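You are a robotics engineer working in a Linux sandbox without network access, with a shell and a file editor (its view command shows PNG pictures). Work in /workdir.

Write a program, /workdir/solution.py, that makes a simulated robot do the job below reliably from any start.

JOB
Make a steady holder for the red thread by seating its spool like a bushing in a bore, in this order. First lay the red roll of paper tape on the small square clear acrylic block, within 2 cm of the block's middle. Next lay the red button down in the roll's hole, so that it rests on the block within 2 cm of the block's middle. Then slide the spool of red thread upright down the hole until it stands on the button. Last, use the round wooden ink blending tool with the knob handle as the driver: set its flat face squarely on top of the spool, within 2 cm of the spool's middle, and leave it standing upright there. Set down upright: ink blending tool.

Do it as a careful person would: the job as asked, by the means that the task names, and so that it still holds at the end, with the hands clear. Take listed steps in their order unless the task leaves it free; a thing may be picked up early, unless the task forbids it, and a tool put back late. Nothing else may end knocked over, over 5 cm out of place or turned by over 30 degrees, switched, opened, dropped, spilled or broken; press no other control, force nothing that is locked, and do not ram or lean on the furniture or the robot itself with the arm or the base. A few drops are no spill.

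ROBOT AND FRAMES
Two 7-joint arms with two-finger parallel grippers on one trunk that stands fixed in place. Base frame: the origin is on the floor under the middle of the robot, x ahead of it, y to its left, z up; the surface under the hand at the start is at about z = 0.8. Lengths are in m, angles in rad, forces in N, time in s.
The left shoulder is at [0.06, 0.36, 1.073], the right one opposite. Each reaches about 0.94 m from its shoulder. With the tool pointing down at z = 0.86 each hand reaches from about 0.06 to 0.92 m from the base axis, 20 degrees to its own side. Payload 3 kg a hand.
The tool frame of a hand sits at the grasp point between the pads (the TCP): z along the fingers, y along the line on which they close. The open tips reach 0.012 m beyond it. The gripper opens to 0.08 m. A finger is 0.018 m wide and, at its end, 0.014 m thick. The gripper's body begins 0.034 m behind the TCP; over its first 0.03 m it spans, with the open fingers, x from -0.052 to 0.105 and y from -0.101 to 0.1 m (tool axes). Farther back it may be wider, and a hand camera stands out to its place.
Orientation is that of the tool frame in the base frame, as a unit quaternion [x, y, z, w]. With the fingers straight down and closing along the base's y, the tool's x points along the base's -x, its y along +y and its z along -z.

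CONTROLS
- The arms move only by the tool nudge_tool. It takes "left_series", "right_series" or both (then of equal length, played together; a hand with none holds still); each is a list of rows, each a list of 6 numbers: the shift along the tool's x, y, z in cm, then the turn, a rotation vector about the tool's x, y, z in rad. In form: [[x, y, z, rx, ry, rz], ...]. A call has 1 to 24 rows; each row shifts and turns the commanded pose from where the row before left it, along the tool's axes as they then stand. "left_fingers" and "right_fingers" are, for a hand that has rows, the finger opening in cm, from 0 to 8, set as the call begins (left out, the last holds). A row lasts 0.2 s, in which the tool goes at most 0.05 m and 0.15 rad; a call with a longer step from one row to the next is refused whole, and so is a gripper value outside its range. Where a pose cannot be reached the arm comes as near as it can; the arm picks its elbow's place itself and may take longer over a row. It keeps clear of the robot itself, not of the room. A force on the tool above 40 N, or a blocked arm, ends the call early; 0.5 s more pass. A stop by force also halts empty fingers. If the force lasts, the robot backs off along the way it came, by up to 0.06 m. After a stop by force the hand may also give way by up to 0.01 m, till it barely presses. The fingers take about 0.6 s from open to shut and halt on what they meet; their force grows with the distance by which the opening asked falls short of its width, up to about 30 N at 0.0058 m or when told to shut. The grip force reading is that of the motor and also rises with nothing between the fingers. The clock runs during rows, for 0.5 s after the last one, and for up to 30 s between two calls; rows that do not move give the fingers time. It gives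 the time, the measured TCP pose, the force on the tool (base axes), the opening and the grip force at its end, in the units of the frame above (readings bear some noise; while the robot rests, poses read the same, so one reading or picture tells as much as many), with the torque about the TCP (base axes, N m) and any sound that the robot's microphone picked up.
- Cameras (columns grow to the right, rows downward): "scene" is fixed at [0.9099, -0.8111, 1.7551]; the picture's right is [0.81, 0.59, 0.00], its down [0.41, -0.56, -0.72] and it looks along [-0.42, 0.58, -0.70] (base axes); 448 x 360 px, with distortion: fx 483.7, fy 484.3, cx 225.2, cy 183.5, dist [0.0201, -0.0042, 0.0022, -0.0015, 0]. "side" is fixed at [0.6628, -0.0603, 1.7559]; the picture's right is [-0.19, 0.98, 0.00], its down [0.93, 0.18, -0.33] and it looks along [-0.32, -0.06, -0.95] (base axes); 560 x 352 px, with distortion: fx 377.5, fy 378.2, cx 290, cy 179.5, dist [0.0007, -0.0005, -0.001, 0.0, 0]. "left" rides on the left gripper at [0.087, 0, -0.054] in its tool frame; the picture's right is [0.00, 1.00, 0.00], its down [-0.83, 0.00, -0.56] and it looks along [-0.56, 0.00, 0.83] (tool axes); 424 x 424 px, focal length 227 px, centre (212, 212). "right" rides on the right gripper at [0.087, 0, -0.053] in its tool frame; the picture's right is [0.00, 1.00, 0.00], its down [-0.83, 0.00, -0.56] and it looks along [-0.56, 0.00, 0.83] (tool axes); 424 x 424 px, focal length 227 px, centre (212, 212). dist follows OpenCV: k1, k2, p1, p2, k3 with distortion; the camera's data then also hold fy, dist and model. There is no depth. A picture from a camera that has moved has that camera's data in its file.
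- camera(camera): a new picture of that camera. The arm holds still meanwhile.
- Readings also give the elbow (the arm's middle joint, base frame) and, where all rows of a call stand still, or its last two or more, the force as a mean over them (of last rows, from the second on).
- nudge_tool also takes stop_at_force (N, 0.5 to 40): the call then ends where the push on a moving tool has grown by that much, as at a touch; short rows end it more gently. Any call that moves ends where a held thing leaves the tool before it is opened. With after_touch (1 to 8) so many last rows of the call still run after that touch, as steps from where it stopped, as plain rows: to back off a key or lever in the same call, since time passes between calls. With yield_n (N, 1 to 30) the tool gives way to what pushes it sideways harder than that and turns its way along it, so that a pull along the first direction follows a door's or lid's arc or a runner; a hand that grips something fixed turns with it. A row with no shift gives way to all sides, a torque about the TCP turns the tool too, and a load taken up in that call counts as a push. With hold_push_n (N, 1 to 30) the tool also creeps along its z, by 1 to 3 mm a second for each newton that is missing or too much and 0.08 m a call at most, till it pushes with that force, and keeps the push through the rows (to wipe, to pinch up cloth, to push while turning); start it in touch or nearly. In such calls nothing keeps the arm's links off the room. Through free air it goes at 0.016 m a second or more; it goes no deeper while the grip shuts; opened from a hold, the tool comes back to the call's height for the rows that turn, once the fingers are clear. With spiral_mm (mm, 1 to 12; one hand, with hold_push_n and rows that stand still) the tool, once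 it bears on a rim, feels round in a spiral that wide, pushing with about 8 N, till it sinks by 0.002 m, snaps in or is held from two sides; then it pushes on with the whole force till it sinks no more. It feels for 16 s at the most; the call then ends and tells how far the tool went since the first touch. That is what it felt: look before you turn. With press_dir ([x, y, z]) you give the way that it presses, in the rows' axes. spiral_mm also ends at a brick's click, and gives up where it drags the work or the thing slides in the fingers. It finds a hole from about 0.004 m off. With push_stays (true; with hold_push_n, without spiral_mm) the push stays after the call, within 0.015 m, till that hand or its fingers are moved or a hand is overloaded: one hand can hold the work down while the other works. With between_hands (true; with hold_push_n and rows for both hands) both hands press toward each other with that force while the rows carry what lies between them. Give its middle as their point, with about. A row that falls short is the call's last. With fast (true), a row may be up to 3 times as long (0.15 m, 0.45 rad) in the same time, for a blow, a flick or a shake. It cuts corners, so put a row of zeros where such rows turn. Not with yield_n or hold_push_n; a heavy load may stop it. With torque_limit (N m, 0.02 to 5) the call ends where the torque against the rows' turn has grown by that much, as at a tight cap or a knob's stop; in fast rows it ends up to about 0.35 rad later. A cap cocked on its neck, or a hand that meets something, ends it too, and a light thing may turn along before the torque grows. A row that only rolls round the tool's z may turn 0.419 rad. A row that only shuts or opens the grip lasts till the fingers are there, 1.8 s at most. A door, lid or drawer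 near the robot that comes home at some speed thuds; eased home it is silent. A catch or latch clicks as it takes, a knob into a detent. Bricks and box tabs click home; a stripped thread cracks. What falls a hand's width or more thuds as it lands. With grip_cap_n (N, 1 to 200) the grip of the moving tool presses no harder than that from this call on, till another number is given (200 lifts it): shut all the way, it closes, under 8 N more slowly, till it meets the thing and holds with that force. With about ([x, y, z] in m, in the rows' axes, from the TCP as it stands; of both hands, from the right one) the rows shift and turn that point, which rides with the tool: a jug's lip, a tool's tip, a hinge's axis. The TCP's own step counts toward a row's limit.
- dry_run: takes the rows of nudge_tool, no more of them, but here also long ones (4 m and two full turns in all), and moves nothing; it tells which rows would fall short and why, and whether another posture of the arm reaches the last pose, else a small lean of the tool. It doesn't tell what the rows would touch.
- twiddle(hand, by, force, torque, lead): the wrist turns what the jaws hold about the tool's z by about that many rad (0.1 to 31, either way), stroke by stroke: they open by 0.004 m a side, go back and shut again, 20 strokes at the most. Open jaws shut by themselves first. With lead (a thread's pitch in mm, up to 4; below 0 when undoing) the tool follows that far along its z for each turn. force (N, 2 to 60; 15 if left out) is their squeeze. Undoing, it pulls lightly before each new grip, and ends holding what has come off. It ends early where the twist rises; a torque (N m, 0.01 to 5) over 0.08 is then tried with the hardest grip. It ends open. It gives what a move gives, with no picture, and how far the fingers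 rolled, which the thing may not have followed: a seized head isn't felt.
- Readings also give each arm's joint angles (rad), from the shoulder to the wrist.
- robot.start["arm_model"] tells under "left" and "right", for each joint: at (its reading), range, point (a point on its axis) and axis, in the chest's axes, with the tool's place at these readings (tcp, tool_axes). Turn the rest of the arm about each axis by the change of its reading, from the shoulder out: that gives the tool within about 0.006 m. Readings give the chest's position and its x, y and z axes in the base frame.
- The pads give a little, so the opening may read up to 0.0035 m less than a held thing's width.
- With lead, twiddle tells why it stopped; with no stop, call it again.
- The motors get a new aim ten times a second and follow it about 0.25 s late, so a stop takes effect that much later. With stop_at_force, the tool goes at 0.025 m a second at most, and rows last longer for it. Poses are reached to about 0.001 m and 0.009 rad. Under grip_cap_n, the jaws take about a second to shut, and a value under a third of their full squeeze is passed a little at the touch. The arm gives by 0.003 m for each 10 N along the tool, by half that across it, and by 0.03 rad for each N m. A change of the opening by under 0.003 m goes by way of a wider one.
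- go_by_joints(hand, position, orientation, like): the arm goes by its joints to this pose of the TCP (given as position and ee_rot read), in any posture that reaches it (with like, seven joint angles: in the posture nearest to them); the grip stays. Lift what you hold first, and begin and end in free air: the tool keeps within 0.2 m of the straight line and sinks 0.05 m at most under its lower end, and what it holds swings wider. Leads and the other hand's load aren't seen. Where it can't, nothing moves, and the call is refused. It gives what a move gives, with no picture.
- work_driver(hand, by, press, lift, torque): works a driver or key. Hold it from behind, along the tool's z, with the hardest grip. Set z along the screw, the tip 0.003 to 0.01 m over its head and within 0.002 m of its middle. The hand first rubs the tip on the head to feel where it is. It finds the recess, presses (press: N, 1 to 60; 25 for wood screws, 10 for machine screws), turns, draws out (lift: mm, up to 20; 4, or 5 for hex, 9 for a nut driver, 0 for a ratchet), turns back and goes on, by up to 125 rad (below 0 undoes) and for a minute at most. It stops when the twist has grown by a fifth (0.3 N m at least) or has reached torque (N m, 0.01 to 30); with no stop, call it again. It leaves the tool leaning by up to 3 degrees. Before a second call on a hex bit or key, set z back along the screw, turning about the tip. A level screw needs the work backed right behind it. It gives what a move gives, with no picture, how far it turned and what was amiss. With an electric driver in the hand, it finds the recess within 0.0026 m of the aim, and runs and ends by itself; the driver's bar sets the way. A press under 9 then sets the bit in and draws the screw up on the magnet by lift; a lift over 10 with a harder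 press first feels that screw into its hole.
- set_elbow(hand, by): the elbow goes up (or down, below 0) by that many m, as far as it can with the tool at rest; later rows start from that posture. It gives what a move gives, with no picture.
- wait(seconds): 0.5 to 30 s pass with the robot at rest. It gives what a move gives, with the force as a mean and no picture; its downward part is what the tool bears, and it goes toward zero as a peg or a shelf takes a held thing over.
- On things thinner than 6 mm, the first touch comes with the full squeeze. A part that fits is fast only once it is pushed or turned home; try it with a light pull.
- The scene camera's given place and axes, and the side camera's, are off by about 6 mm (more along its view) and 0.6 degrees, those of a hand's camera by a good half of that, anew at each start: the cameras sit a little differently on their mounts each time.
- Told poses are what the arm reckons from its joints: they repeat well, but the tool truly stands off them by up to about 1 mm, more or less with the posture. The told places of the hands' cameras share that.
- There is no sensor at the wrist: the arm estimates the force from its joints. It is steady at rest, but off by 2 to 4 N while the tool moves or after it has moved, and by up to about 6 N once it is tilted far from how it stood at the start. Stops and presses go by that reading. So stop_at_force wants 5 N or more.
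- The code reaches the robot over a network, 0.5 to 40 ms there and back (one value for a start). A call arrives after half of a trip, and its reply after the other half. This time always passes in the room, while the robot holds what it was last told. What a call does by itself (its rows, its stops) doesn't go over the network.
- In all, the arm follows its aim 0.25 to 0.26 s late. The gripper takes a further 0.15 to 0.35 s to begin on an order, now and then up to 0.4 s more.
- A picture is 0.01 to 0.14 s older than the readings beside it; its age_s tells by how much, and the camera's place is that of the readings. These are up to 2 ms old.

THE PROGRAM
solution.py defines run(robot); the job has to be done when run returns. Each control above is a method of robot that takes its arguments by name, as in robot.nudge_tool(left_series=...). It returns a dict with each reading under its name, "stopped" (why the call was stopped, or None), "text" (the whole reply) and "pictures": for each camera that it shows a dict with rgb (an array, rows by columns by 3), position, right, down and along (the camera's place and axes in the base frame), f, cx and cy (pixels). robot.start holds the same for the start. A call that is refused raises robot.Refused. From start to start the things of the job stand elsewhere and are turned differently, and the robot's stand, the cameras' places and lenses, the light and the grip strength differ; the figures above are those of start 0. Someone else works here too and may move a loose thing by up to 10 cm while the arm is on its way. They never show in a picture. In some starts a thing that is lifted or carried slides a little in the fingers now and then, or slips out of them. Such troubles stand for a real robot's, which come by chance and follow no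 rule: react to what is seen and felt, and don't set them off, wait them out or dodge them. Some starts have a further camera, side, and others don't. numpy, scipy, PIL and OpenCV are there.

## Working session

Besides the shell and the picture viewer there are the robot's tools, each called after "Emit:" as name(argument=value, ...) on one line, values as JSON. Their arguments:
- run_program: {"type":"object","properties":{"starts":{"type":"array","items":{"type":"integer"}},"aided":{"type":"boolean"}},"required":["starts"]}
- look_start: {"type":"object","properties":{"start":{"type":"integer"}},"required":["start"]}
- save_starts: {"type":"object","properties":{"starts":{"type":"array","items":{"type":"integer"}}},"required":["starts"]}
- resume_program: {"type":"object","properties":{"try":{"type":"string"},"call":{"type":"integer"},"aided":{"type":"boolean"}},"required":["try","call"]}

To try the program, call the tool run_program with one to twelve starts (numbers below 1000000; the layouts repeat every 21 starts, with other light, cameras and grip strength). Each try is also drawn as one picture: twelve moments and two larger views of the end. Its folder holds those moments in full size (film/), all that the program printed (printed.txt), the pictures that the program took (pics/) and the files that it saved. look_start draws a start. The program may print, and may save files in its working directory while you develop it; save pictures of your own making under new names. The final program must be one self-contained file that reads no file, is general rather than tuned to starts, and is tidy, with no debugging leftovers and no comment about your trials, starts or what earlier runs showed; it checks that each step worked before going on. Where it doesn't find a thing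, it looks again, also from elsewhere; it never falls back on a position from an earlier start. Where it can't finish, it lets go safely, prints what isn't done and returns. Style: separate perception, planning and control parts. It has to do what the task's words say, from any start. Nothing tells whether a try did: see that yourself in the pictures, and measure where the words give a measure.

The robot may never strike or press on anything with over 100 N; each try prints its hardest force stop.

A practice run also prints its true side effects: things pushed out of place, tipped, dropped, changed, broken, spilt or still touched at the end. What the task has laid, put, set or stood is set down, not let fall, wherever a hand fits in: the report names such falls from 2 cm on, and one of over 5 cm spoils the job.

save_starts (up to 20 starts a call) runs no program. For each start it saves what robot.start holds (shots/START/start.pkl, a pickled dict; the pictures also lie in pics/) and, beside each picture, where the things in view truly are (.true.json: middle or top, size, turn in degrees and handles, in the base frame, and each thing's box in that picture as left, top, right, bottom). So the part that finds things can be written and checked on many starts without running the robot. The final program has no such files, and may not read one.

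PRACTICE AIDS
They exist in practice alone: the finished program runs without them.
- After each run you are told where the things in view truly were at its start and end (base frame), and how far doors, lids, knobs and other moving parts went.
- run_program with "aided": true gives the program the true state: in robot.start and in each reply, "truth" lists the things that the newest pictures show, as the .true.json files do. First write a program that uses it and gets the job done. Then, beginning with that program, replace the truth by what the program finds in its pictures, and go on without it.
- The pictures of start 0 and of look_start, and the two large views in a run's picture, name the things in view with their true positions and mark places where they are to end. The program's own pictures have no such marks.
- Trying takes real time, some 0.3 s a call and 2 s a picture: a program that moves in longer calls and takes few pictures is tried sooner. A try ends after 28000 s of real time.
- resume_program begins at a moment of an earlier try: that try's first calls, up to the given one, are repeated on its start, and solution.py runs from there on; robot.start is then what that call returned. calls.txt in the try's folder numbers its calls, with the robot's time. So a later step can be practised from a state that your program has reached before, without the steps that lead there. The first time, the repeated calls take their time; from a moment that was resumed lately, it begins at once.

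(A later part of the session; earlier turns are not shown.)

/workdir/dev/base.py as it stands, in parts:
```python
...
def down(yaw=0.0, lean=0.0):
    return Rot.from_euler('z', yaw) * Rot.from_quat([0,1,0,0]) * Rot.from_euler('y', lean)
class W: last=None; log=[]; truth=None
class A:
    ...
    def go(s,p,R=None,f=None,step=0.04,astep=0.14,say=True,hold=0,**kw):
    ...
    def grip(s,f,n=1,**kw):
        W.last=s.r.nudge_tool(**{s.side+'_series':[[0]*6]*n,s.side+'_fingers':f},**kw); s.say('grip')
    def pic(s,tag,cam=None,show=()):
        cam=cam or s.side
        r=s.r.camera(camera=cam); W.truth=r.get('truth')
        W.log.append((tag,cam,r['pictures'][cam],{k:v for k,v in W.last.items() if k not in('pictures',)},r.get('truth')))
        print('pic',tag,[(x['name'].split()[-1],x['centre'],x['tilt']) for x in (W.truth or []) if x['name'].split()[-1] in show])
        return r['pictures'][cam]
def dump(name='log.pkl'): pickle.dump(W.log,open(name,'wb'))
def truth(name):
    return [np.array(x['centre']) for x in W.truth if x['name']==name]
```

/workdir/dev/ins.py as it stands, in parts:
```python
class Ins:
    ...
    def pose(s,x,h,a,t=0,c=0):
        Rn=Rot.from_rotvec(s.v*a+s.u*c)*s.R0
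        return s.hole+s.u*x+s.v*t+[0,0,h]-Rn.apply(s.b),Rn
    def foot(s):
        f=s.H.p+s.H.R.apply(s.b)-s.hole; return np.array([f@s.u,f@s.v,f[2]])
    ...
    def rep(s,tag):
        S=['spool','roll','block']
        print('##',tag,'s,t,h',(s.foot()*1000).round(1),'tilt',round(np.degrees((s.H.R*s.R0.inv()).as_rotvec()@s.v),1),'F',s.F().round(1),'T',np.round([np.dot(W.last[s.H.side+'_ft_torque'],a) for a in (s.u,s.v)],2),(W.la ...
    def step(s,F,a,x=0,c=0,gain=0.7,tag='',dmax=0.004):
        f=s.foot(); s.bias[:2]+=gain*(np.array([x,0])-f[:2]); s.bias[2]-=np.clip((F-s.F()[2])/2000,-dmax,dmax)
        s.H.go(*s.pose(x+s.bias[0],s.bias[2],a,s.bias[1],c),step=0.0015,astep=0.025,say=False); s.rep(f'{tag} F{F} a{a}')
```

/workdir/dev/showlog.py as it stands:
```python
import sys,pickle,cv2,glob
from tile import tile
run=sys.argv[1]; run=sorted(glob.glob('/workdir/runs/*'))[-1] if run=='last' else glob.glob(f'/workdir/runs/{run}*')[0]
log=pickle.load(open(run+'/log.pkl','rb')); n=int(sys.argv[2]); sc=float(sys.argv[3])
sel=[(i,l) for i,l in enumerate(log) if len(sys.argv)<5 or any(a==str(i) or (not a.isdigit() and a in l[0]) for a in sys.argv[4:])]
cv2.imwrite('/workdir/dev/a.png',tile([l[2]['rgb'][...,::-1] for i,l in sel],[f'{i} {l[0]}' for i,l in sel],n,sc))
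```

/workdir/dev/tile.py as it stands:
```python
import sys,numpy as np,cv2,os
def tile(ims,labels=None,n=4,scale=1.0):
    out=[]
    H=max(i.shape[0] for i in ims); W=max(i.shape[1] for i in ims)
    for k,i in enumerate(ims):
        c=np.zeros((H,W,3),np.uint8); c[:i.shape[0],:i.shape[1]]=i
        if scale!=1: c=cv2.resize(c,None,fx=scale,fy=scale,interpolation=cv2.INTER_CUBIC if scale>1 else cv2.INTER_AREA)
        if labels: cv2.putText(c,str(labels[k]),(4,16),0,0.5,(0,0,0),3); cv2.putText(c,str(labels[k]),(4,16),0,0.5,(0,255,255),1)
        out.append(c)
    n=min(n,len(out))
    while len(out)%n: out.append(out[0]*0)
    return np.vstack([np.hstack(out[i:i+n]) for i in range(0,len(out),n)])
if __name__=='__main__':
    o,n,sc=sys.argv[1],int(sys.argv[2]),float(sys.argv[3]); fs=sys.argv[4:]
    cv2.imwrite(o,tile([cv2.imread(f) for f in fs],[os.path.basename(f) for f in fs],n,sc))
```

Emit:
resume_program(try="013_start0", call=64, aided=true)

```text
start 0: the program ran to its end; ended at 149 s after 85 calls; force stops 0; side effects: none; picture: runs/018_start0/film.png
truly, at the start (base frame, m): red paper tape roll middle [0.353, -0.225, 0.807], turned -166.0 degrees; small acrylic block middle [0.662, -0.058, 0.809], turned -75.0 degrees; button middle [0.532, -0.38, 0.802], turned 92.0 degrees; thread spool middle [0.443, 0.155, 0.821], turned 37.0 degrees; ink blending tool middle [0.366, 0.137, 0.832], turned 111.0 degrees; large acrylic block middle [0.605, 0.225, 0.806], turned -82.0 degrees; cream note card middle [0.705, 0.225, 0.8], turned -87.0 degrees; white background card middle [0.62, 0.35, 0.8], turned -94.0 degrees; blue ink pad lid middle [0.805, 0.225, 0.812], turned -95.0 degrees; blue ink pad middle [0.805, 0.225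, 0.807], turned -95.0 degrees; button middle [0.505, -0.25, 0.802], turned -90.0 degrees; noel stamp middle [0.785, 0.32, 0.813], turned -100.0 degrees; teal sparkle pen middle [0.577, -0.415, 0.806], turned 92.0 degrees; fine-tip glue bottle middle [0.505, -0.45, 0.812], turned -90.0 degrees; glue nozzle middle [0.545, -0.45, 0.812], turned -90.0 degrees; silver sparkle pen middle [0.614, -0.418, 0.806], turned 95.0 degrees
truly, at the end (base frame, m): red paper tape roll middle [0.661, -0.065, 0.822], turned -178.0 degrees; small acrylic block middle [0.663, -0.058, 0.809], turned -75.0 degrees; button middle [0.66, -0.064, 0.816], turned 88.0 degrees; thread spool middle [0.604, -0.113, 0.825], turned 4.0 degrees; ink blending tool middle [0.366, 0.137, 0.832], turned 111.0 degrees; medium silver snowflake middle [0.677, -0.048, 0.804], turned -88.0 degrees; white card panel middle [0.719, -0.055, 0.804], turned -129.0 degrees; grid paper pad middle [0.724, -0.061, 0.802], turned -90.0 degrees; small silver snowflake middle [0.719, -0.017, 0.804], turned -67.0 degrees; large silver snowflake middle [0.735, -0.084, 0.804], turned -33.0 degrees; practice card middle [0.856, -0.193, 0.816], turned -100.0 degrees; button middle [0.505, -0.25, 0.802], turned -90.0 degrees; aqua snowflake middle [0.832, -0.228, 0.817], turned -77.0 degrees; scratched cutting plate middle [0.851, -0.208, 0.814], turned -96.0 degrees; frosted base plate middle [0.852, -0.212, 0.807], turned -97.0 degrees; yellow plastic shim middle [0.858, -0.209, 0.812], turned -93.0 degrees
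04, -0.113, 0.825], 0)]
grip t 117.1 p [ 0.6564 -0.0451  0.836 ] err None None F [0.1, 1.1, 1.9] w 0.0092 10.5 stop 
grip t 118.3 p [ 0.6564 -0.0451  0.836 ] err None None F [0.1, 0.8, 2.0] w 0.009 30.3 stop 
## wall 14 0.004 [ 0.6564 -0.0451  0.836 ] 0.0092 0.009
pic w [('roll', [0.66, -0.06, 0.822], 0), ('spool', [0.604, -0.113, 0.825], 0)]
grip t 119.2 p [ 0.6564 -0.0451  0.836 ] err None None F [0.2, 0.9, 1.7] w 0.017 0.1 stop 
pic u [('roll', [0.66, -0.06, 0.822], 0), ('spool', [0.604, -0.113, 0.825], 0)]
grip t 124.2 p [ 0.6565 -0.0454  0.8312] err None None F [1.9, 1.7, 0.8] w 0.0095 10.9 stop 
grip t 125.4 p [ 0.6565 -0.0454  0.8312] err None None F [1.9, 1.7, 0.7] w 0.0092 30.2 stop 
## wall 14 0.009 [ 0.6565 -0.0454  0.8312] 0.0095 0.0092
pic w [('roll', [0.66, -0.06, 0.822], 0), ('spool', [0.604, -0.113, 0.825], 0)]
grip t 126.8 p [ 0.6565 -0.0454  0.8312] err None None F [2.0, 1.7, 0.7] w 0.0173 0.1 stop 
pic u [('roll', [0.66, -0.061, 0.822], 0), ('spool', [0.604, -0.113, 0.825], 0)]
grip t 131.7 p [ 0.6522 -0.0487  0.8384] err None None F [-0.8, 2.4, 2.8] w 0.0097 7.9 stop 
grip t 132.9 p [ 0.6522 -0.0487  0.8383] err None None F [-0.9, 2.5, 2.8] w 0.0088 29.4 stop 
## wall 32 0.0015 [ 0.6522 -0.0487  0.8383] 0.0097 0.0088
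pic w [('roll', [0.66, -0.062, 0.822], 0), ('spool', [0.604, -0.113, 0.825], 0)]
grip t 134.0 p [ 0.6522 -0.0487  0.8384] err None None F [-0.7, 2.4, 2.8] w 0.0168 0.0 stop 
pic u [('roll', [0.66, -0.062, 0.822], 0), ('spool', [0.604, -0.113, 0.825], 0)]
grip t 138.7 p [ 0.652  -0.0493  0.8357] err None None F [0.2, 1.7, 1.4] w 0.0097 10.8 stop 
grip t 139.9 p [ 0.652  -0.0493  0.8357] err None None F [0.3, 1.8, 1.3] w 0.009 29.0 stop 
## wall 32 0.004 [ 0.652  -0.0493  0.8357] 0.0097 0.009
pic w [('roll', [0.66, -0.063, 0.822], 1), ('spool', [0.604, -0.113, 0.825], 0)]
grip t 141.0 p [ 0.652  -0.0493  0.8357] err None None F [0.3, 1.9, 1.1] w 0.017 0.0 stop 
pic u [('roll', [0.66, -0.064, 0.822], 0), ('spool', [0.604, -0.113, 0.825], 0)]
grip t 146.0 p [ 0.6522 -0.0516  0.831 ] err None None F [1.0, 3.0, 1.0] w 0.01 10.7 stop 
grip t 147.2 p [ 0.6522 -0.0516  0.831 ] err None None F [0.8, 2.8, 0.9] w 0.0095 28.7 stop 
## wall 32 0.009 [ 0.6522 -0.0516  0.831 ] 0.01 0.0095
pic w [('roll', [0.66, -0.065, 0.822], 0), ('spool', [0.604, -0.113, 0.825], 0)]
grip t 148.3 p [ 0.6522 -0.0516  0.831 ] err None None F [0.9, 2.8, 0.8] w 0.0165 0.1 stop 
pic u [('roll', [0.661, -0.065, 0.822], 0), ('spool', [0.604, -0.113, 0.825], 0)]
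```

```bash
cd /workdir; d=$(ls -d runs/* | tail -1); cat $d/printed.txt | grep -v '^grip' | cut -c1-220; python3 dev/showlog.py last 4 0.9
```

```text
## spool on rim [(np.float64(0.884), 2.8), (np.float64(0.8837), 6.6), (np.float64(0.8837), 8.3)]
go t 79.6 p [ 0.6003 -0.0999  0.847 ] err [0.3 0.1 7. ] [-0.0059 -0.0009 -0.0053] F [0.3, 1.6, 2.4] w 0.0265 30.5 stop stopped in row 4 (right hand): the force on the tool changed
pic x [('roll', [0.66, -0.06, 0.822], 0), ('spool', [0.6, -0.1, 0.825], 0)]
## spool on mat [(np.float64(0.8588), 3.8), (np.float64(0.8588), 8.3), (np.float64(0.8588), 12.3)]
## mat [(np.float64(0.8159), 5.9), (np.float64(0.8159), 9.0), (np.float64(0.8159), 13.3)]
pic y [('roll', [0.66, -0.06, 0.822], 0), ('spool', [0.604, -0.113, 0.825], 0)]
## roll [(np.float64(0.8415), 4.2), (np.float64(0.8414), 7.0), (np.float64(0.8413), 10.7)]
pic z [('roll', [0.66, -0.06, 0.822], 0), ('spool', [0.604, -0.113, 0.825], 0)]
## wall 14 0.0015 [ 0.6564 -0.0454  0.8386] 0.0095 0.009
pic w [('roll', [0.66, -0.06, 0.822], 0), ('spool', [0.604, -0.113, 0.825], 0)]
pic u [('roll', [0.66, -0.06, 0.822], 0), ('spool', [0.604, -0.113, 0.825], 0)]
## wall 14 0.004 [ 0.6564 -0.0451  0.836 ] 0.0092 0.009
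pic w [('roll', [0.66, -0.06, 0.822], 0), ('spool', [0.604, -0.113, 0.825], 0)]
pic u [('roll', [0.66, -0.06, 0.822], 0), ('spool', [0.604, -0.113, 0.825], 0)]
## wall 14 0.009 [ 0.6565 -0.0454  0.8312] 0.0095 0.0092
pic w [('roll', [0.66, -0.06, 0.822], 0), ('spool', [0.604, -0.113, 0.825], 0)]
pic u [('roll', [0.66, -0.061, 0.822], 0), ('spool', [0.604, -0.113, 0.825], 0)]
## wall 32 0.0015 [ 0.6522 -0.0487  0.8383] 0.0097 0.0088
pic w [('roll', [0.66, -0.062, 0.822], 0), ('spool', [0.604, -0.113, 0.825], 0)]
pic u [('roll', [0.66, -0.062, 0.822], 0), ('spool', [0.604, -0.113, 0.825], 0)]
## wall 32 0.004 [ 0.652  -0.0493  0.8357] 0.0097 0.009
pic w [('roll', [0.66, -0.063, 0.822], 1), ('spool', [0.604, -0.113, 0.825], 0)]
pic u [('roll', [0.66, -0.064, 0.822], 0), ('spool', [0.604, -0.113, 0.825], 0)]
## wall 32 0.009 [ 0.6522 -0.0516  0.831 ] 0.01 0.0095
pic w [('roll', [0.66, -0.065, 0.822], 0), ('spool', [0.604, -0.113, 0.825], 0)]
pic u [('roll', [0.661, -0.065, 0.822], 0), ('spool', [0.604, -0.113, 0.825], 0)]
```

```bash
cd /workdir; grep '^##' runs/008_start0/printed.txt | cut -c1-200 | tail -20; cat dev/e5.py; cut -c1-200 runs/007_start0/printed.txt | head -40
```

```text
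## button 0.8136 27 0.0 0.0 [([0.537, -0.325, 0.802], 86.0, 0)]
## button 0.8136 36 0.0 0.0 [([0.537, -0.325, 0.802], 86.0, 0)]
## thread spool 0.847 20 0.0272 0.0267 [([0.443, 0.155, 0.822], 37.0, 0)]
## thread spool 0.847 26 0.0272 0.027 [([0.443, 0.155, 0.822], 37.0, 0)]
## thread spool 0.847 32 0.0272 0.027 [([0.443, 0.155, 0.822], 37.0, 0)]
## thread spool 0.847 38 0.0272 0.0267 [([0.443, 0.155, 0.822], 37.0, 0)]
## thread spool 0.847 44 0.0272 0.027 [([0.443, 0.155, 0.822], 37.0, 0)]
## thread spool 0.847 50 0.0272 0.027 [([0.443, 0.155, 0.821], 37.0, 0)]
## thread spool 0.847 56 0.0272 0.0267 [([0.443, 0.155, 0.822], 37.0, 0)]
## thread spool 0.838 56 0.027 0.0265 [([0.443, 0.155, 0.821], 37.0, 0)]
## thread spool 0.828 56 0.0165 0.0163 [([0.443, 0.155, 0.822], 37.0, 0)]
## thread spool 0.824 56 0.0165 0.016 [([0.443, 0.155, 0.821], 37.0, 0)]
## thread spool 0.818 56 0.0165 0.0163 [([0.443, 0.155, 0.821], 37.0, 0)]
## ink blending tool 0.872 -69 0.0173 0.0165 [([0.366, 0.137, 0.833], 111.0, 1)]
## ink blending tool 0.866 -69 0.0187 0.018 [([0.366, 0.137, 0.833], 111.0, 1)]
## ink blending tool 0.86 -69 0.0195 0.019 [([0.366, 0.137, 0.833], 111.0, 1)]
## ink blending tool 0.854 -69 0.0195 0.019 [([0.366, 0.137, 0.833], 111.0, 0)]
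## ink blending tool 0.848 -69 0.0198 0.0192 [([0.366, 0.137, 0.833], 111.0, 0)]
## ink blending tool 0.842 -69 0.0195 0.019 [([0.366, 0.137, 0.833], 111.0, 0)]
## ink blending tool 0.836 -69 0.0163 0.016 [([0.366, 0.137, 0.833], 111.0, 0)]
def run(robot):
    R=A(robot,'right'); S=['spool','roll','block']
    R0=R.R; p0=R.p; u=R0.apply([1,0,0])
    R.go(p0+u*0.0003-[0,0,0.004],step=0.002); R.pic('near',show=S)
    W.last=robot.nudge_tool(right_series=[[0]*6]*5,hold_push_n=10,spiral_mm=2); R.say('spiral'); print(W.last['text'][:300]); R.pic('spiral',show=S)
    for f in (10,20):
        W.last=robot.nudge_tool(right_series=[[0,0,0,0,0,0.05]]*6+[[0,0,0,0,0,-0.05]]*12+[[0,0,0,0,0,0.05]]*6,hold_push_n=f); R.say('twist'); R.pic('twist',show=S)
    R.sync()
    R.go(R.p+[0,0,0.02],step=0.002); R.pic('out',show=S)
    dump()
go t 47.1 p [ 0.6616 -0.0581  0.8598] err [0.1 0.2 0.1] [0. 0. 0.] F [0.8, 1.5, 0.3] w 0.016 29.8 stop 
pic near [('roll', [0.661, -0.058, 0.822], 0), ('block', [0.662, -0.058, 0.809], 0), ('spool', [0.661, -0.058, 0.851], 1)]
spiral t 64.3 p [ 0.6631 -0.0599  0.8583] err None None F [0.7, 3.4, 8.5] w 0.016 29.3 stop  the right tool went since the first touch=[0.0012, -0.002, -0.0001]
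time: 64.3
left_position: [0.4499, 0.4502, 1.0499]
left_ee_rot: [0.0, 1.0, 0.0, 0.0]
left_contact_force: [-0.8, 0.3, -1.3]
left_mean force: [-0.78, -0.11, -0.48]
left_ft_torque: [-0.3, 0.08, 0.07]
left_width: 0.08
left_finger_force: 0.1
left_joint angles: [-0.045, -0.433, -0.175, 2.567, -0.086, 1.00
pic spiral [('roll', [0.663, -0.06, 0.821], 1), ('block', [0.662, -0.058, 0.809], 1), ('spool', [0.662, -0.06, 0.85], 0)]
twist t 69.6 p [ 0.6628 -0.0605  0.8583] err None None F [-0.5, -0.3, 10.6] w 0.016 29.4 stop 
pic twist [('roll', [0.662, -0.061, 0.821], 0), ('block', [0.662, -0.059, 0.809], 0), ('spool', [0.662, -0.061, 0.85], 0)]
twist t 74.9 p [ 0.6643 -0.0595  0.858 ] err None None F [0.4, -0.4, 20.6] w 0.016 29.2 stop 
pic twist [('roll', [0.664, -0.06, 0.821], 1), ('block', [0.663, -0.058, 0.809], 1), ('spool', [0.664, -0.06, 0.849], 0)]
go t 77.6 p [ 0.6616 -0.0616  0.8657] err [ -2.7  -2.1 -12.3] [ 0.0031  0.0065 -0.    ] F [1.5, 0.9, -1.1] w 0.016 30.3 stop 
pic out [('roll', [0.661, -0.061, 0.822], 0), ('block', [0.663, -0.058, 0.809], 0), ('spool', [0.661, -0.062, 0.857], 0)]
```

```bash
cd /workdir; cat > dev/e17.py <<'E'
def yaws(): return [(x['name'].split()[-1],x['yaw']) for x in W.last['truth'] if x['name'].split()[-1] in ('roll','spool')]
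def run(robot):
    R=A(robot,'right'); b=np.array([0,0,0.0296]); foot=R.p+R.R.apply(b); hole=np.array([foot[0]-0.001,foot[1],0.829])
    for k in (10,7,13,4,16,1):
        R.go(hole+[0,0,0.0296+0.006],down(0.3+np.radians(k)),say=False,step=0.005)
        I=Ins(R,b,hole); I.R0=down(0.3+np.radians(k)); a=0.2
        R.go(*I.pose(0,0.006,a),step=0.005,astep=0.06,say=False)
        R.go(*I.pose(0.0,0.001,a),step=0.001,say=False); I.bias[2]=0.001
        for F,aa in ((6,a),(8,0.1),(8,0.03),(8,0),(16,0),(26,0),(30,0)):
            I.step(F,aa,tag=f'k{k}')
            if I.foot()[2]<-0.003: break
        print(yaws()); R.pic(f'k{k}')
        if I.foot()[2]<-0.003:
            for F in (10,15,20,20): I.step(F,0)
            R.pic('in'); break
        for F in (15,3,0): I.step(F,0,dmax=0.008)
        hole[:2]=(R.p+R.R.apply(b))[:2]
        R.go(R.cp+[0,0,0.006],say=False,step=0.002); I.rep('up')
    dump()
E
cat dev/base.py dev/ins.py dev/e17.py > solution.py
```

```text
(no output)
```

Emit:
resume_program(try="005_start0", call=46, aided=true)

```text
start 0: the program ran to its end; ended at 147 s after 90 calls; force stops 0; side effects: spool red is still touched; picture: runs/019_start0/film.png
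truly, at the start (base frame, m): red paper tape roll middle [0.353, -0.225, 0.807], turned -166.0 degrees; small acrylic block middle [0.662, -0.058, 0.809], turned -75.0 degrees; button middle [0.532, -0.38, 0.802], turned 92.0 degrees; thread spool middle [0.443, 0.155, 0.821], turned 37.0 degrees; ink blending tool middle [0.366, 0.137, 0.832], turned 111.0 degrees; large acrylic block middle [0.605, 0.225, 0.806], turned -82.0 degrees; cream note card middle [0.705, 0.225, 0.8], turned -87.0 degrees; white background card middle [0.62, 0.35, 0.8], turned -94.0 degrees; blue ink pad lid middle [0.805, 0.225, 0.812], turned -95.0 degrees; blue ink pad middle [0.805, 0.225, 0.807], turned -95.0 degrees; button middle [0.505, -0.25, 0.802], turned -90.0 degrees; noel stamp middle [0.785, 0.32, 0.813], turned -100.0 degrees; teal sparkle pen middle [0.577, -0.415, 0.806], turned 92.0 degrees; fine-tip glue bottle middle [0.505, -0.45, 0.812], turned -90.0 degrees; glue nozzle middle [0.545, -0.45, 0.812], turned -90.0 degrees; silver sparkle pen middle [0.614, -0.418, 0.806], turned 95.0 degrees
truly, at the end (base frame, m): red paper tape roll middle [0.653, -0.062, 0.822], turned -166.0 degrees; small acrylic block middle [0.659, -0.059, 0.809], turned -74.0 degrees; thread spool middle [0.649, -0.063, 0.855], turned 6.0 degrees; ink blending tool middle [0.366, 0.137, 0.832], turned 111.0 degrees; medium silver snowflake middle [0.674, -0.049, 0.804], turned -87.0 degrees; white card panel middle [0.716, -0.055, 0.804], turned -128.0 degrees; grid paper pad middle [0.724, -0.061, 0.802], turned -90.0 degrees; small silver snowflake middle [0.716, -0.018, 0.804], turned -66.0 degrees; large silver snowflake middle [0.732, -0.084, 0.804], turned -33.0 degrees; button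 middle [0.505, -0.25, 0.802], turned -90.0 degrees; practice card middle [0.856, -0.193, 0.816], turned -100.0 degrees; aqua snowflake middle [0.831, -0.228, 0.817], turned -77.0 degrees; scratched cutting plate middle [0.85, -0.208, 0.814], turned -96.0 degrees; frosted base plate middle [0.852, -0.212, 0.807], turned -97.0 degrees; yellow plastic shim middle [0.858, -0.209, 0.812], turned -93.0 degrees; art brush middle [0.565, 0.57, 0.805], turned -88.0 degrees
lt -0.5 F [-1.1 -2.1  2.3] T [ 0.09 -0.28]  [('roll', [0.655, -0.062, 0.822], 0), ('block', [0.66, -0.06, 0.809], 0), ('spool', [0.651, -0.063, 0.851], 4)]
## up s,t,h [ 2.4 -0.5  5.3] tilt -0.4 F [-1.8 -1.9 -0.1] T [ 0.1  -0.27]  [('roll', [0.654, -0.062, 0.822], 0), ('block', [0.66, -0.06, 0.809], 0), ('spool', [0.65, -0.063, 0.856], 4)]
## k1 F6 a0.2 s,t,h [ 0.5 -1.1  1.6] tilt 10.8 F [ 0.3 -0.2  3.3] T [-0.05  0.11]  [('roll', [0.655, -0.061, 0.822], 2), ('block', [0.66, -0.06, 0.809], 2), ('spool', [0.646, -0.063, 0.852], 7)]
## k1 F8 a0.1 s,t,h [0.3 0.4 0. ] tilt 5.3 F [ 0.3 -2.2  3.8] T [0.16 0.14]  [('roll', [0.656, -0.063, 0.822], 2), ('block', [0.66, -0.06, 0.809], 2), ('spool', [0.649, -0.064, 0.85], 2)]
## k1 F8 a0.03 s,t,h [-0.4  0.1 -0.4] tilt 1.3 F [ 1.  -0.7  8. ] T [ 0.18 -0.06]  [('roll', [0.656, -0.062, 0.821], 1), ('block', [0.66, -0.059, 0.809], 1), ('spool', [0.651, -0.063, 0.85], 2)]
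## k1 F8 a0 s,t,h [-0.5  0.3 -0.4] tilt -0.1 F [-1.1 -3.   6.3] T [ 0.26 -0.02]  [('roll', [0.656, -0.062, 0.821], 1), ('block', [0.66, -0.059, 0.809], 1), ('spool', [0.651, -0.063, 0.85], 4)]
## k1 F16 a0 s,t,h [-0.7  0.3 -0.7] tilt 0.0 F [ 1.1 -1.  13.8] T [ 0.25 -0.06]  [('roll', [0.656, -0.062, 0.821], 1), ('block', [0.66, -0.059, 0.809], 1), ('spool', [0.651, -0.063, 0.85], 4)]
## k1 F26 a0 s,t,h [-1.   0.1 -0.8] tilt 0.2 F [ 0.3 -1.2 18.2] T [ 0.22 -0.12]  [('roll', [0.656, -0.062, 0.821], 1), ('block', [0.66, -0.059, 0.809], 1), ('spool', [0.652, -0.063, 0.85], 4)]
## k1 F30 a0 s,t,h [-1.4 -0.2 -0.9] tilt 0.4 F [ 0.8 -0.7 24.6] T [ 0.16 -0.14]  [('roll', [0.656, -0.062, 0.821], 1), ('block', [0.66, -0.059, 0.809], 1), ('spool', [0.652, -0.062, 0.85], 3)]
[('roll', -166.0), ('spool', 6.0)]
pic k1 []
##  F15 a0 s,t,h [-1.  -0.2 -0.7] tilt 0.5 F [-4.8 -2.2 16.2] T [ 0.14 -0.  ]  [('roll', [0.656, -0.062, 0.821], 2), ('block', [0.66, -0.059, 0.809], 1), ('spool', [0.651, -0.063, 0.85], 3)]
##  F3 a0 s,t,h [ 1.7 -0.3 -0.2] tilt 0.0 F [-3.8 -2.6  6.3] T [ 0.11 -0.15]  [('roll', [0.653, -0.062, 0.821], 2), ('block', [0.659, -0.059, 0.809], 1), ('spool', [0.649, -0.063, 0.85], 4)]
##  F0 a0 s,t,h [ 1.8 -0.3  0. ] tilt -0.2 F [-2.7 -3.1  3.3] T [ 0.12 -0.23]  [('roll', [0.653, -0.062, 0.822], 1), ('block', [0.659, -0.059, 0.809], 1), ('spool', [0.649, -0.063, 0.85], 4)]
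## up s,t,h [ 2.5 -0.1  4.8] tilt -0.2 F [-1.2 -1.6  0.4] T [ 0.07 -0.04]  [('roll', [0.653, -0.062, 0.822], 0), ('block', [0.659, -0.059, 0.809], 0), ('spool', [0.649, -0.063, 0.855], 4)]
```

```bash
cd /workdir; d=$(ls -d runs/* | tail -1); cat $d/printed.txt | grep -v '^pic' | sed "s/('block'[^)]*), //" | cut -c1-200
```

```text
## k10 F6 a0.2 s,t,h [ 0.3 -0.8  2.7] tilt 11.3 F [-0.3 -1.4  4.5] T [0.12 0.08]  [('roll', [0.661, -0.058, 0.822], 2), ('spool', [0.656, -0.06, 0.852], 11)]
## k10 F8 a0.1 s,t,h [-0.3 -0.1  1.5] tilt 5.9 F [ 1.3 -2.5  6.7] T [0.22 0.1 ]  [('roll', [0.662, -0.058, 0.822], 1), ('spool', [0.658, -0.059, 0.851], 5)]
## k10 F8 a0.03 s,t,h [0.3 0.2 0.5] tilt 1.7 F [-0.9 -1.9  6.4] T [0.13 0.02]  [('roll', [0.661, -0.058, 0.822], 2), ('spool', [0.66, -0.059, 0.851], 1)]
## k10 F8 a0 s,t,h [-0.1  0.6  0.1] tilt -0.1 F [ 1.2 -0.4  8.2] T [ 0.05 -0.08]  [('roll', [0.662, -0.058, 0.822], 1), ('spool', [0.661, -0.059, 0.85], 1)]
## k10 F16 a0 s,t,h [-0.6  0.5 -0.1] tilt 0.0 F [ 0.   0.7 13.5] T [ 0.03 -0.1 ]  [('roll', [0.662, -0.058, 0.821], 1), ('spool', [0.661, -0.059, 0.85], 1)]
## k10 F26 a0 s,t,h [-1.5  0.3 -0.6] tilt 0.0 F [ 2.2  0.4 18.9] T [ 0.09 -0.17]  [('roll', [0.662, -0.058, 0.821], 1), ('spool', [0.662, -0.058, 0.85], 2)]
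## k10 F30 a0 s,t,h [-1.7  0.1 -0.7] tilt 0.2 F [-0.1  1.5 25.3] T [ 0.15 -0.16]  [('roll', [0.662, -0.058, 0.821], 1), ('spool', [0.662, -0.058, 0.85], 2)]
[('roll', -166.0), ('spool', 14.0)]
##  F15 a0 s,t,h [-0.6  0.  -0.5] tilt 0.5 F [-5.3 -0.4 16.7] T [ 0.1 -0.1]  [('roll', [0.661, -0.058, 0.821], 2), ('spool', [0.66, -0.058, 0.85], 1)]
##  F3 a0 s,t,h [ 2.7 -0.2 -0.1] tilt 0.1 F [-3.3 -0.8  5.1] T [ 0.03 -0.13]  [('roll', [0.658, -0.059, 0.822], 2), ('spool', [0.658, -0.06, 0.85], 2)]
##  F0 a0 s,t,h [ 2.2 -0.3 -0.2] tilt -0.2 F [-1.4 -0.9  1.3] T [ 0.03 -0.09]  [('roll', [0.658, -0.059, 0.822], 1), ('spool', [0.658, -0.059, 0.85], 2)]
## up s,t,h [ 2.1 -0.2  6.6] tilt -0.1 F [-1.4 -1.3 -0.7] T [ 0.08 -0.12]  [('roll', [0.659, -0.059, 0.822], 0), ('spool', [0.658, -0.059, 0.857], 2)]
## k7 F6 a0.2 s,t,h [ 0.5 -0.6  2.4] tilt 11.1 F [ 0.1 -1.5  6.2] T [-0.01 -0.22]  [('roll', [0.659, -0.059, 0.822], 1), ('spool', [0.653, -0.061, 0.852], 9)]
## k7 F8 a0.1 s,t,h [0.1 0.4 1. ] tilt 5.6 F [-0.5 -1.3  4.5] T [ 0.08 -0.1 ]  [('roll', [0.659, -0.06, 0.822], 2), ('spool', [0.656, -0.06, 0.851], 4)]
## k7 F8 a0.03 s,t,h [-0.2  0.3  0. ] tilt 1.7 F [ 1.2 -0.2  6.5] T [0.09 0.01]  [('roll', [0.66, -0.059, 0.821], 1), ('spool', [0.658, -0.06, 0.85], 0)]
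## k7 F8 a0 s,t,h [-0.7  0.3 -0.2] tilt 0.0 F [ 1.  -1.1  8.8] T [ 0.07 -0.09]  [('roll', [0.66, -0.059, 0.821], 1), ('spool', [0.659, -0.059, 0.85], 2)]
## k7 F16 a0 s,t,h [-0.8  0.3 -0.4] tilt 0.1 F [ 0.7 -0.1 13.2] T [ 0.11 -0.09]  [('roll', [0.66, -0.059, 0.821], 1), ('spool', [0.659, -0.059, 0.85], 2)]
## k7 F26 a0 s,t,h [-0.8  0.2 -0.5] tilt 0.2 F [ 0.5 -0.2 19.9] T [ 0.14 -0.14]  [('roll', [0.66, -0.059, 0.821], 1), ('spool', [0.659, -0.059, 0.85], 2)]
## k7 F30 a0 s,t,h [-1.1  0.1 -0.7] tilt 0.4 F [-0.1 -0.6 24.5] T [ 0.14 -0.16]  [('roll', [0.66, -0.059, 0.821], 1), ('spool', [0.659, -0.059, 0.849], 2)]
[('roll', -166.0), ('spool', 12.0)]
##  F15 a0 s,t,h [-0.9  0.1 -0.6] tilt 0.4 F [-2.4 -0.7 17.4] T [ 0.11 -0.09]  [('roll', [0.66, -0.059, 0.821], 2), ('spool', [0.658, -0.059, 0.85], 2)]
##  F3 a0 s,t,h [ 2.4 -0.3 -0.3] tilt 0.1 F [-3.1 -0.8  5.8] T [ 0.04 -0.08]  [('roll', [0.657, -0.06, 0.822], 2), ('spool', [0.656, -0.06, 0.85], 2)]
##  F0 a0 s,t,h [ 1.5 -0.5  0. ] tilt -0.2 F [-1.1 -0.9  1.2] T [ 0.11 -0.06]  [('roll', [0.657, -0.059, 0.822], 1), ('spool', [0.656, -0.059, 0.85], 3)]
## up s,t,h [ 1.2 -0.5  5.4] tilt -0.1 F [-1.5 -0.9 -0.2] T [ 0.09 -0.14]  [('roll', [0.657, -0.059, 0.822], 0), ('spool', [0.656, -0.059, 0.856], 3)]
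## k13 F6 a0.2 s,t,h [-0.1 -0.1  2.1] tilt 11.2 F [ 0.6 -2.2  5.8] T [ 0.31 -0.01]  [('roll', [0.659, -0.059, 0.822], 2), ('spool', [0.653, -0.062, 0.852], 9)]
## k13 F8 a0.1 s,t,h [0.5 0.  0.7] tilt 5.5 F [-0.1 -1.9  5.8] T [ 0.29 -0.11]  [('roll', [0.658, -0.06, 0.822], 2), ('spool', [0.654, -0.061, 0.851], 3)]
## k13 F8 a0.03 s,t,h [0.  0.1 0.1] tilt 1.6 F [ 1.4 -1.3  6.4] T [0.15 0.1 ]  [('roll', [0.658, -0.06, 0.821], 1), ('spool', [0.656, -0.06, 0.85], 1)]
## k13 F8 a0 s,t,h [-0.2  0.2 -0.3] tilt -0.2 F [ 0.3 -1.   6.9] T [ 0.14 -0.04]  [('roll', [0.659, -0.06, 0.821], 1), ('spool', [0.657, -0.06, 0.85], 3)]
## k13 F16 a0 s,t,h [-0.6 -0.1 -0.5] tilt -0.1 F [ 1.   0.3 13.8] T [ 0.12 -0.07]  [('roll', [0.659, -0.059, 0.821], 1), ('spool', [0.657, -0.059, 0.85], 3)]
## k13 F26 a0 s,t,h [-1.  -0.2 -0.6] tilt 0.1 F [ 0.8  0.6 19.4] T [ 0.04 -0.07]  [('roll', [0.659, -0.059, 0.821], 1), ('spool', [0.657, -0.059, 0.85], 3)]
## k13 F30 a0 s,t,h [-1.7  0.1 -1. ] tilt 0.2 F [ 1.3  0.3 26. ] T [ 0.05 -0.06]  [('roll', [0.659, -0.059, 0.821], 1), ('spool', [0.658, -0.059, 0.849], 3)]
[('roll', -166.0), ('spool', 18.0)]
##  F15 a0 s,t,h [-0.9 -0.3 -0.6] tilt 0.4 F [-3.1 -0.4 16.2] T [0.08 0.1 ]  [('roll', [0.658, -0.059, 0.821], 2), ('spool', [0.657, -0.059, 0.85], 3)]
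##  F3 a0 s,t,h [ 1.7 -0.3 -0.4] tilt -0.2 F [-1.1 -0.7  6.4] T [-0.07  0.03]  [('roll', [0.656, -0.06, 0.821], 2), ('spool', [0.655, -0.06, 0.85], 4)]
##  F0 a0 s,t,h [ 1.9 -0.  -0.1] tilt -0.3 F [-0.8 -0.4  1.7] T [ 0.01 -0.02]  [('roll', [0.656, -0.06, 0.822], 1), ('spool', [0.655, -0.061, 0.85], 4)]
## up s,t,h [2.  0.1 6.6] tilt -0.2 F [-1.5 -1.1  0. ] T [ 0.07 -0.08]  [('roll', [0.656, -0.06, 0.822], 0), ('spool', [0.655, -0.061, 0.857], 4)]
## k4 F6 a0.2 s,t,h [ 1.  -0.7  2. ] tilt 11.1 F [-0.6 -1.4  3.5] T [-0.   -0.03]  [('roll', [0.657, -0.06, 0.822], 2), ('spool', [0.649, -0.062, 0.852], 8)]
## k4 F8 a0.1 s,t,h [-0.3  0.4  0.4] tilt 5.2 F [-0.4 -2.5  3.9] T [ 0.12 -0.11]  [('roll', [0.658, -0.06, 0.822], 2), ('spool', [0.653, -0.061, 0.851], 2)]
## k4 F8 a0.03 s,t,h [-0.7  0.2 -0.3] tilt 1.5 F [ 1.2 -1.6  7.9] T [ 0.06 -0.04]  [('roll', [0.658, -0.06, 0.821], 1), ('spool', [0.655, -0.06, 0.85], 2)]
## k4 F8 a0 s,t,h [-0.5  0.1 -0.4] tilt 0.0 F [-1.2 -1.2  7.2] T [ 0.12 -0.03]  [('roll', [0.658, -0.06, 0.821], 1), ('spool', [0.655, -0.06, 0.85], 3)]
## k4 F16 a0 s,t,h [-0.8  0.  -0.5] tilt 0.0 F [ 0.8 -0.2 13.1] T [ 0.13 -0.11]  [('roll', [0.658, -0.06, 0.821], 1), ('spool', [0.655, -0.06, 0.85], 3)]
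## k4 F26 a0 s,t,h [-1.2 -0.1 -0.7] tilt 0.2 F [ 1.4 -0.  19.6] T [ 0.09 -0.12]  [('roll', [0.658, -0.06, 0.821], 1), ('spool', [0.655, -0.06, 0.85], 3)]
## k4 F30 a0 s,t,h [-1.5 -0.2 -0.9] tilt 0.4 F [ 1.8  0.2 26.2] T [ 0.08 -0.12]  [('roll', [0.658, -0.059, 0.821], 1), ('spool', [0.655, -0.06, 0.85], 3)]
[('roll', -166.0), ('spool', 9.0)]
##  F15 a0 s,t,h [-0.6 -0.2 -0.6] tilt 0.5 F [-4.9 -1.4 15.1] T [0.06 0.02]  [('roll', [0.658, -0.06, 0.821], 2), ('spool', [0.655, -0.06, 0.85], 3)]
##  F3 a0 s,t,h [ 2.4 -0.  -0.3] tilt 0.2 F [-3.3 -1.8  8.1] T [-0.06 -0.06]  [('roll', [0.655, -0.061, 0.821], 2), ('spool', [0.652, -0.061, 0.85], 4)]
##  F0 a0 s,t,h [2.6 0.2 0. ] tilt -0.2 F [-1.7 -1.9  2.3] T [ 0.05 -0.06]  [('roll', [0.655, -0.061, 0.822], 1), ('spool', [0.652, -0.062, 0.85], 4)]
## up s,t,h [ 2.3 -0.   5.9] tilt -0.2 F [-1.1 -1.7  0.3] T [0.12 0.09]  [('roll', [0.655, -0.061, 0.822], 0), ('spool', [0.652, -0.061, 0.856], 4)]
## k16 F6 a0.2 s,t,h [-0.2 -0.5  1.6] tilt 11.0 F [ 0.2 -1.5  3.6] T [0.16 0.03]  [('roll', [0.657, -0.061, 0.822], 2), ('spool', [0.649, -0.064, 0.851], 7)]
## k16 F8 a0.1 s,t,h [ 0.1 -0.1  0.1] tilt 5.4 F [-0.6 -0.3  3.6] T [0.15 0.05]  [('roll', [0.657, -0.061, 0.822], 2), ('spool', [0.65, -0.063, 0.851], 2)]
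## k16 F8 a0.03 s,t,h [-0.6 -0.2 -0.3] tilt 1.6 F [ 2.  -0.8  7.6] T [0.01 0.04]  [('roll', [0.657, -0.061, 0.821], 1), ('spool', [0.652, -0.062, 0.85], 2)]
## k16 F8 a0 s,t,h [-0.5 -0.  -0.3] tilt 0.2 F [-0.6 -1.1  7.1] T [0.07 0.06]  [('roll', [0.657, -0.061, 0.821], 1), ('spool', [0.653, -0.062, 0.85], 3)]
## k16 F16 a0 s,t,h [-0.9  0.2 -0.6] tilt 0.2 F [ 1.1 -1.  12.4] T [ 0.02 -0.07]  [('roll', [0.657, -0.061, 0.821], 1), ('spool', [0.653, -0.062, 0.85], 3)]
## k16 F26 a0 s,t,h [-1.   0.3 -0.8] tilt 0.4 F [ 1.4 -1.2 19.2] T [-0.01 -0.15]  [('roll', [0.657, -0.061, 0.821], 1), ('spool', [0.653, -0.062, 0.85], 3)]
## k16 F30 a0 s,t,h [-1.4  0.4 -1. ] tilt 0.2 F [ 1.1 -0.1 25.8] T [ 0.04 -0.17]  [('roll', [0.657, -0.061, 0.821], 1), ('spool', [0.654, -0.061, 0.85], 4)]
[('roll', -165.0), ('spool', 21.0)]
##  F15 a0 s,t,h [-1.   0.2 -0.8] tilt 0.5 F [-4.  -0.3 16.7] T [ 0.03 -0.08]  [('roll', [0.657, -0.061, 0.821], 2), ('spool', [0.653, -0.061, 0.85], 3)]
##  F3 a0 s,t,h [ 2.4  0.1 -0.1] tilt -0.2 F [-4.  -1.2  5.7] T [-0.14 -0.2 ]  [('roll', [0.654, -0.062, 0.821], 2), ('spool', [0.65, -0.063, 0.85], 4)]
##  F0 a0 s,t,h [1.9 0.3 0.1] tilt -0.5 F [-1.1 -2.1  2.3] T [ 0.09 -0.28]  [('roll', [0.655, -0.062, 0.822], 0), ('spool', [0.651, -0.063, 0.851], 4)]
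## up s,t,h [ 2.4 -0.5  5.3] tilt -0.4 F [-1.8 -1.9 -0.1] T [ 0.1  -0.27]  [('roll', [0.654, -0.062, 0.822], 0), ('spool', [0.65, -0.063, 0.856], 4)]
## k1 F6 a0.2 s,t,h [ 0.5 -1.1  1.6] tilt 10.8 F [ 0.3 -0.2  3.3] T [-0.05  0.11]  [('roll', [0.655, -0.061, 0.822], 2), ('spool', [0.646, -0.063, 0.852], 7)]
## k1 F8 a0.1 s,t,h [0.3 0.4 0. ] tilt 5.3 F [ 0.3 -2.2  3.8] T [0.16 0.14]  [('roll', [0.656, -0.063, 0.822], 2), ('spool', [0.649, -0.064, 0.85], 2)]
## k1 F8 a0.03 s,t,h [-0.4  0.1 -0.4] tilt 1.3 F [ 1.  -0.7  8. ] T [ 0.18 -0.06]  [('roll', [0.656, -0.062, 0.821], 1), ('spool', [0.651, -0.063, 0.85], 2)]
## k1 F8 a0 s,t,h [-0.5  0.3 -0.4] tilt -0.1 F [-1.1 -3.   6.3] T [ 0.26 -0.02]  [('roll', [0.656, -0.062, 0.821], 1), ('spool', [0.651, -0.063, 0.85], 4)]
## k1 F16 a0 s,t,h [-0.7  0.3 -0.7] tilt 0.0 F [ 1.1 -1.  13.8] T [ 0.25 -0.06]  [('roll', [0.656, -0.062, 0.821], 1), ('spool', [0.651, -0.063, 0.85], 4)]
## k1 F26 a0 s,t,h [-1.   0.1 -0.8] tilt 0.2 F [ 0.3 -1.2 18.2] T [ 0.22 -0.12]  [('roll', [0.656, -0.062, 0.821], 1), ('spool', [0.652, -0.063, 0.85], 4)]
## k1 F30 a0 s,t,h [-1.4 -0.2 -0.9] tilt 0.4 F [ 0.8 -0.7 24.6] T [ 0.16 -0.14]  [('roll', [0.656, -0.062, 0.821], 1), ('spool', [0.652, -0.062, 0.85], 3)]
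[('roll', -166.0), ('spool', 6.0)]
##  F15 a0 s,t,h [-1.  -0.2 -0.7] tilt 0.5 F [-4.8 -2.2 16.2] T [ 0.14 -0.  ]  [('roll', [0.656, -0.062, 0.821], 2), ('spool', [0.651, -0.063, 0.85], 3)]
##  F3 a0 s,t,h [ 1.7 -0.3 -0.2] tilt 0.0 F [-3.8 -2.6  6.3] T [ 0.11 -0.15]  [('roll', [0.653, -0.062, 0.821], 2), ('spool', [0.649, -0.063, 0.85], 4)]
##  F0 a0 s,t,h [ 1.8 -0.3  0. ] tilt -0.2 F [-2.7 -3.1  3.3] T [ 0.12 -0.23]  [('roll', [0.653, -0.062, 0.822], 1), ('spool', [0.649, -0.063, 0.85], 4)]
## up s,t,h [ 2.5 -0.1  4.8] tilt -0.2 F [-1.2 -1.6  0.4] T [ 0.07 -0.04]  [('roll', [0.653, -0.062, 0.822], 0), ('spool', [0.649, -0.063, 0.855], 4)]
```

```bash
cd /workdir; cat > dev/e18.py <<'E'
def yaws(): return [(x['name'].split()[-1],x['centre'],x['yaw'],x['tilt']) for x in W.last['truth'] if x['name'].split()[-1] in ('roll','spool')]
def run(robot):
    R=A(robot,'right'); R0=down(0.3); S=['spool','roll']
    c=np.array([0.6600,-0.0597]); zt=0.8841; k=np.array([-0.2,0.0])
    for it in range(7):
        R.go([*c,zt+0.003],R0,f=0,say=False,hold=3); R.go(R.cp+np.r_[c,zt+0.002]-R.p,say=False); base=R.cp.copy(); base[2]=zt; out=[]
        ds=(0.001,0.003,0.006,0.010,0.014,0.018)
        for d in ds:
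            R.go(base+np.r_[k*d,-d],R0,step=0.002,say=False); out.append((*((R.p[:2]-c)*1000).round(1).tolist(),round(float(R.p[2]-0.88)*1000,1),W.last['right_contact_force']))
            if W.last['stopped']: break
        print('##',it,yaws()); print('\n'.join(map(str,out)))
        if R.p[2]<0.881: R.pic('in'); break
        R.go(base+[0,0,0.003],R0,step=0.003,say=False); R.pic('seat'); print('   after',yaws())
        c=np.array(truth('thread spool')[0][:2])*0.5+c*0.5 if np.abs(truth('thread spool')[0][:2]-c).max()>0.0007 else c
        R.grip(4,n=2); R.go([*c,0.875],R0,step=0.005,say=False); R.go(R.cp+np.r_[c,0.875]-R.p,say=False); R.grip(0,grip_cap_n=10,n=3)
        p=R.cp.copy(); R.go(p+[0,0,0.002],say=False); R.go(p+[0,0,0.002],down(0.3+np.radians(3)),say=False); R.go(p-[0,0,0.0005],say=False); print('   turned',(R.p[:2]-c).round(4),yaws())
        R.grip(4,n=2,grip_cap_n=200); R.go([*c,zt+0.004],R0,say=False)
    dump()
E
cat dev/base.py dev/ins.py dev/e18.py > solution.py
```

```text
(no output)
```

Emit:
resume_program(try="013_start0", call=64, aided=true)

```text
start 0: the program ran to its end; ended at 203 s after 133 calls; force stops 0; side effects: none; picture: runs/020_start0/film.png
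truly, at the start (base frame, m): red paper tape roll middle [0.353, -0.225, 0.807], turned -166.0 degrees; small acrylic block middle [0.662, -0.058, 0.809], turned -75.0 degrees; button middle [0.532, -0.38, 0.802], turned 92.0 degrees; thread spool middle [0.443, 0.155, 0.821], turned 37.0 degrees; ink blending tool middle [0.366, 0.137, 0.832], turned 111.0 degrees; large acrylic block middle [0.605, 0.225, 0.806], turned -82.0 degrees; cream note card middle [0.705, 0.225, 0.8], turned -87.0 degrees; white background card middle [0.62, 0.35, 0.8], turned -94.0 degrees; blue ink pad lid middle [0.805, 0.225, 0.812], turned -95.0 degrees; blue ink pad middle [0.805, 0.225, 0.807], turned -95.0 degrees; button middle [0.505, -0.25, 0.802], turned -90.0 degrees; noel stamp middle [0.785, 0.32, 0.813], turned -100.0 degrees; teal sparkle pen middle [0.577, -0.415, 0.806], turned 92.0 degrees; fine-tip glue bottle middle [0.505, -0.45, 0.812], turned -90.0 degrees; glue nozzle middle [0.545, -0.45, 0.812], turned -90.0 degrees; silver sparkle pen middle [0.614, -0.418, 0.806], turned 95.0 degrees
truly, at the end (base frame, m): red paper tape roll middle [0.662, -0.054, 0.822], turned -167.0 degrees; small acrylic block middle [0.662, -0.055, 0.809], turned -75.0 degrees; thread spool middle [0.662, -0.054, 0.85], turned 25.0 degrees; ink blending tool middle [0.366, 0.137, 0.832], turned 111.0 degrees; medium silver snowflake middle [0.677, -0.045, 0.804], turned -88.0 degrees; white card panel middle [0.719, -0.053, 0.804], turned -129.0 degrees; grid paper pad middle [0.724, -0.061, 0.802], turned -90.0 degrees; small silver snowflake middle [0.72, -0.015, 0.804], turned -67.0 degrees; large silver snowflake middle [0.735, -0.082, 0.804], turned -34.0 degrees; practice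 card middle [0.856, -0.193, 0.816], turned -100.0 degrees; aqua snowflake middle [0.831, -0.228, 0.817], turned -77.0 degrees; scratched cutting plate middle [0.85, -0.208, 0.814], turned -96.0 degrees; button middle [0.505, -0.25, 0.802], turned -90.0 degrees; frosted base plate middle [0.852, -0.212, 0.807], turned -97.0 degrees; yellow plastic shim middle [0.858, -0.209, 0.812], turned -93.0 degrees; art brush middle [0.565, 0.57, 0.805], turned -88.0 degrees
-0.057   0.8745] err None None F [0.7, 1.6, 0.5] w 0.0403 0.0 stop 
## 4 [('roll', [0.661, -0.056, 0.821], -166.0, 1), ('spool', [0.661, -0.056, 0.849], 16.0, 1)]
(-1.0, 0.7, 4.0, [0.5, 1.6, 2.0])
(-0.9, 0.7, 3.9, [-0.1, 1.1, 5.2])
(-1.1, 0.7, 3.6, [-0.8, 1.2, 9.8])
(-0.9, 0.8, 3.4, [-1.5, -0.1, 15.3])
(-0.9, 1.0, 3.3, [-1.7, -0.7, 21.6])
(-1.0, 1.1, 3.2, [-1.6, -0.8, 27.4])
pic seat []
   after [('roll', [0.661, -0.056, 0.822], -166.0, 0), ('spool', [0.661, -0.056, 0.85], 16.0, 0)]
grip t 155.5 p [ 0.659  -0.0562  0.8883] err None None F [-0.7, 2.6, 0.2] w 0.04 0.2 stop 
grip t 159.6 p [ 0.6603 -0.0561  0.8752] err None None F [-0.3, 1.8, 2.0] w 0.0272 9.2 stop 
   turned [ 0.0004 -0.0001] [('roll', [0.661, -0.056, 0.822], -166.0, 0), ('spool', [0.662, -0.056, 0.85], 19.0, 0)]
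grip t 163.0 p [ 0.6606 -0.0566  0.8745] err None None F [-1.0, 1.3, 1.2] w 0.0403 0.0 stop 
## 5 [('roll', [0.661, -0.054, 0.821], -167.0, 0), ('spool', [0.661, -0.054, 0.849], 19.0, 1)]
(-0.0, -0.5, 4.5, [0.5, 2.3, 1.5])
(-0.2, 0.1, 4.3, [0.9, 1.1, 5.2])
(-0.7, 0.1, 4.1, [1.9, 0.4, 9.6])
(-0.8, 0.4, 3.5, [1.0, 0.2, 14.5])
(-0.6, 0.8, 3.3, [-0.9, -1.2, 22.2])
(-0.9, 1.0, 3.3, [-0.9, -2.7, 28.6])
pic seat []
   after [('roll', [0.661, -0.053, 0.822], -166.0, 0), ('spool', [0.661, -0.053, 0.85], 19.0, 1)]
grip t 175.3 p [ 0.6596 -0.0566  0.8884] err None None F [0.3, 2.1, 0.6] w 0.04 0.1 stop 
grip t 179.2 p [ 0.6605 -0.0554  0.8745] err None None F [0.0, 0.6, 0.5] w 0.0272 8.5 stop 
   turned [-0.0002 -0.0006] [('roll', [0.662, -0.055, 0.822], -167.0, 0), ('spool', [0.662, -0.055, 0.85], 22.0, 1)]
grip t 182.7 p [ 0.6605 -0.0555  0.8747] err None None F [0.3, 1.9, 1.5] w 0.0403 0.1 stop 
## 6 [('roll', [0.662, -0.054, 0.821], -167.0, 1), ('spool', [0.661, -0.054, 0.849], 22.0, 1)]
(-0.3, -0.3, 4.1, [-0.1, 2.5, 1.8])
(-0.2, 0.0, 3.9, [-0.3, 0.9, 5.6])
(-0.8, 0.1, 3.7, [0.6, 0.9, 8.6])
(-0.8, 0.4, 3.4, [0.6, 0.3, 15.0])
(-0.7, 0.5, 3.5, [-1.3, -0.8, 22.4])
(-0.9, 0.7, 3.4, [-1.9, -1.6, 29.1])
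pic seat []
   after [('roll', [0.662, -0.054, 0.822], -167.0, 0), ('spool', [0.662, -0.054, 0.85], 22.0, 0)]
grip t 194.8 p [ 0.6597 -0.055   0.8879] err None None F [0.3, 2.1, -1.1] w 0.04 0.2 stop 
grip t 198.7 p [ 0.6611 -0.0546  0.8747] err None None F [0.6, 1.7, 0.2] w 0.0272 8.3 stop 
   turned [0.0003 0.    ] [('roll', [0.662, -0.054, 0.822], -167.0, 0), ('spool', [0.663, -0.054, 0.851], 25.0, 0)]
grip t 202.0 p [ 0.6616 -0.0545  0.8739] err None None F [0.0, 2.3, 0.4] w 0.0403 0.0 stop
```

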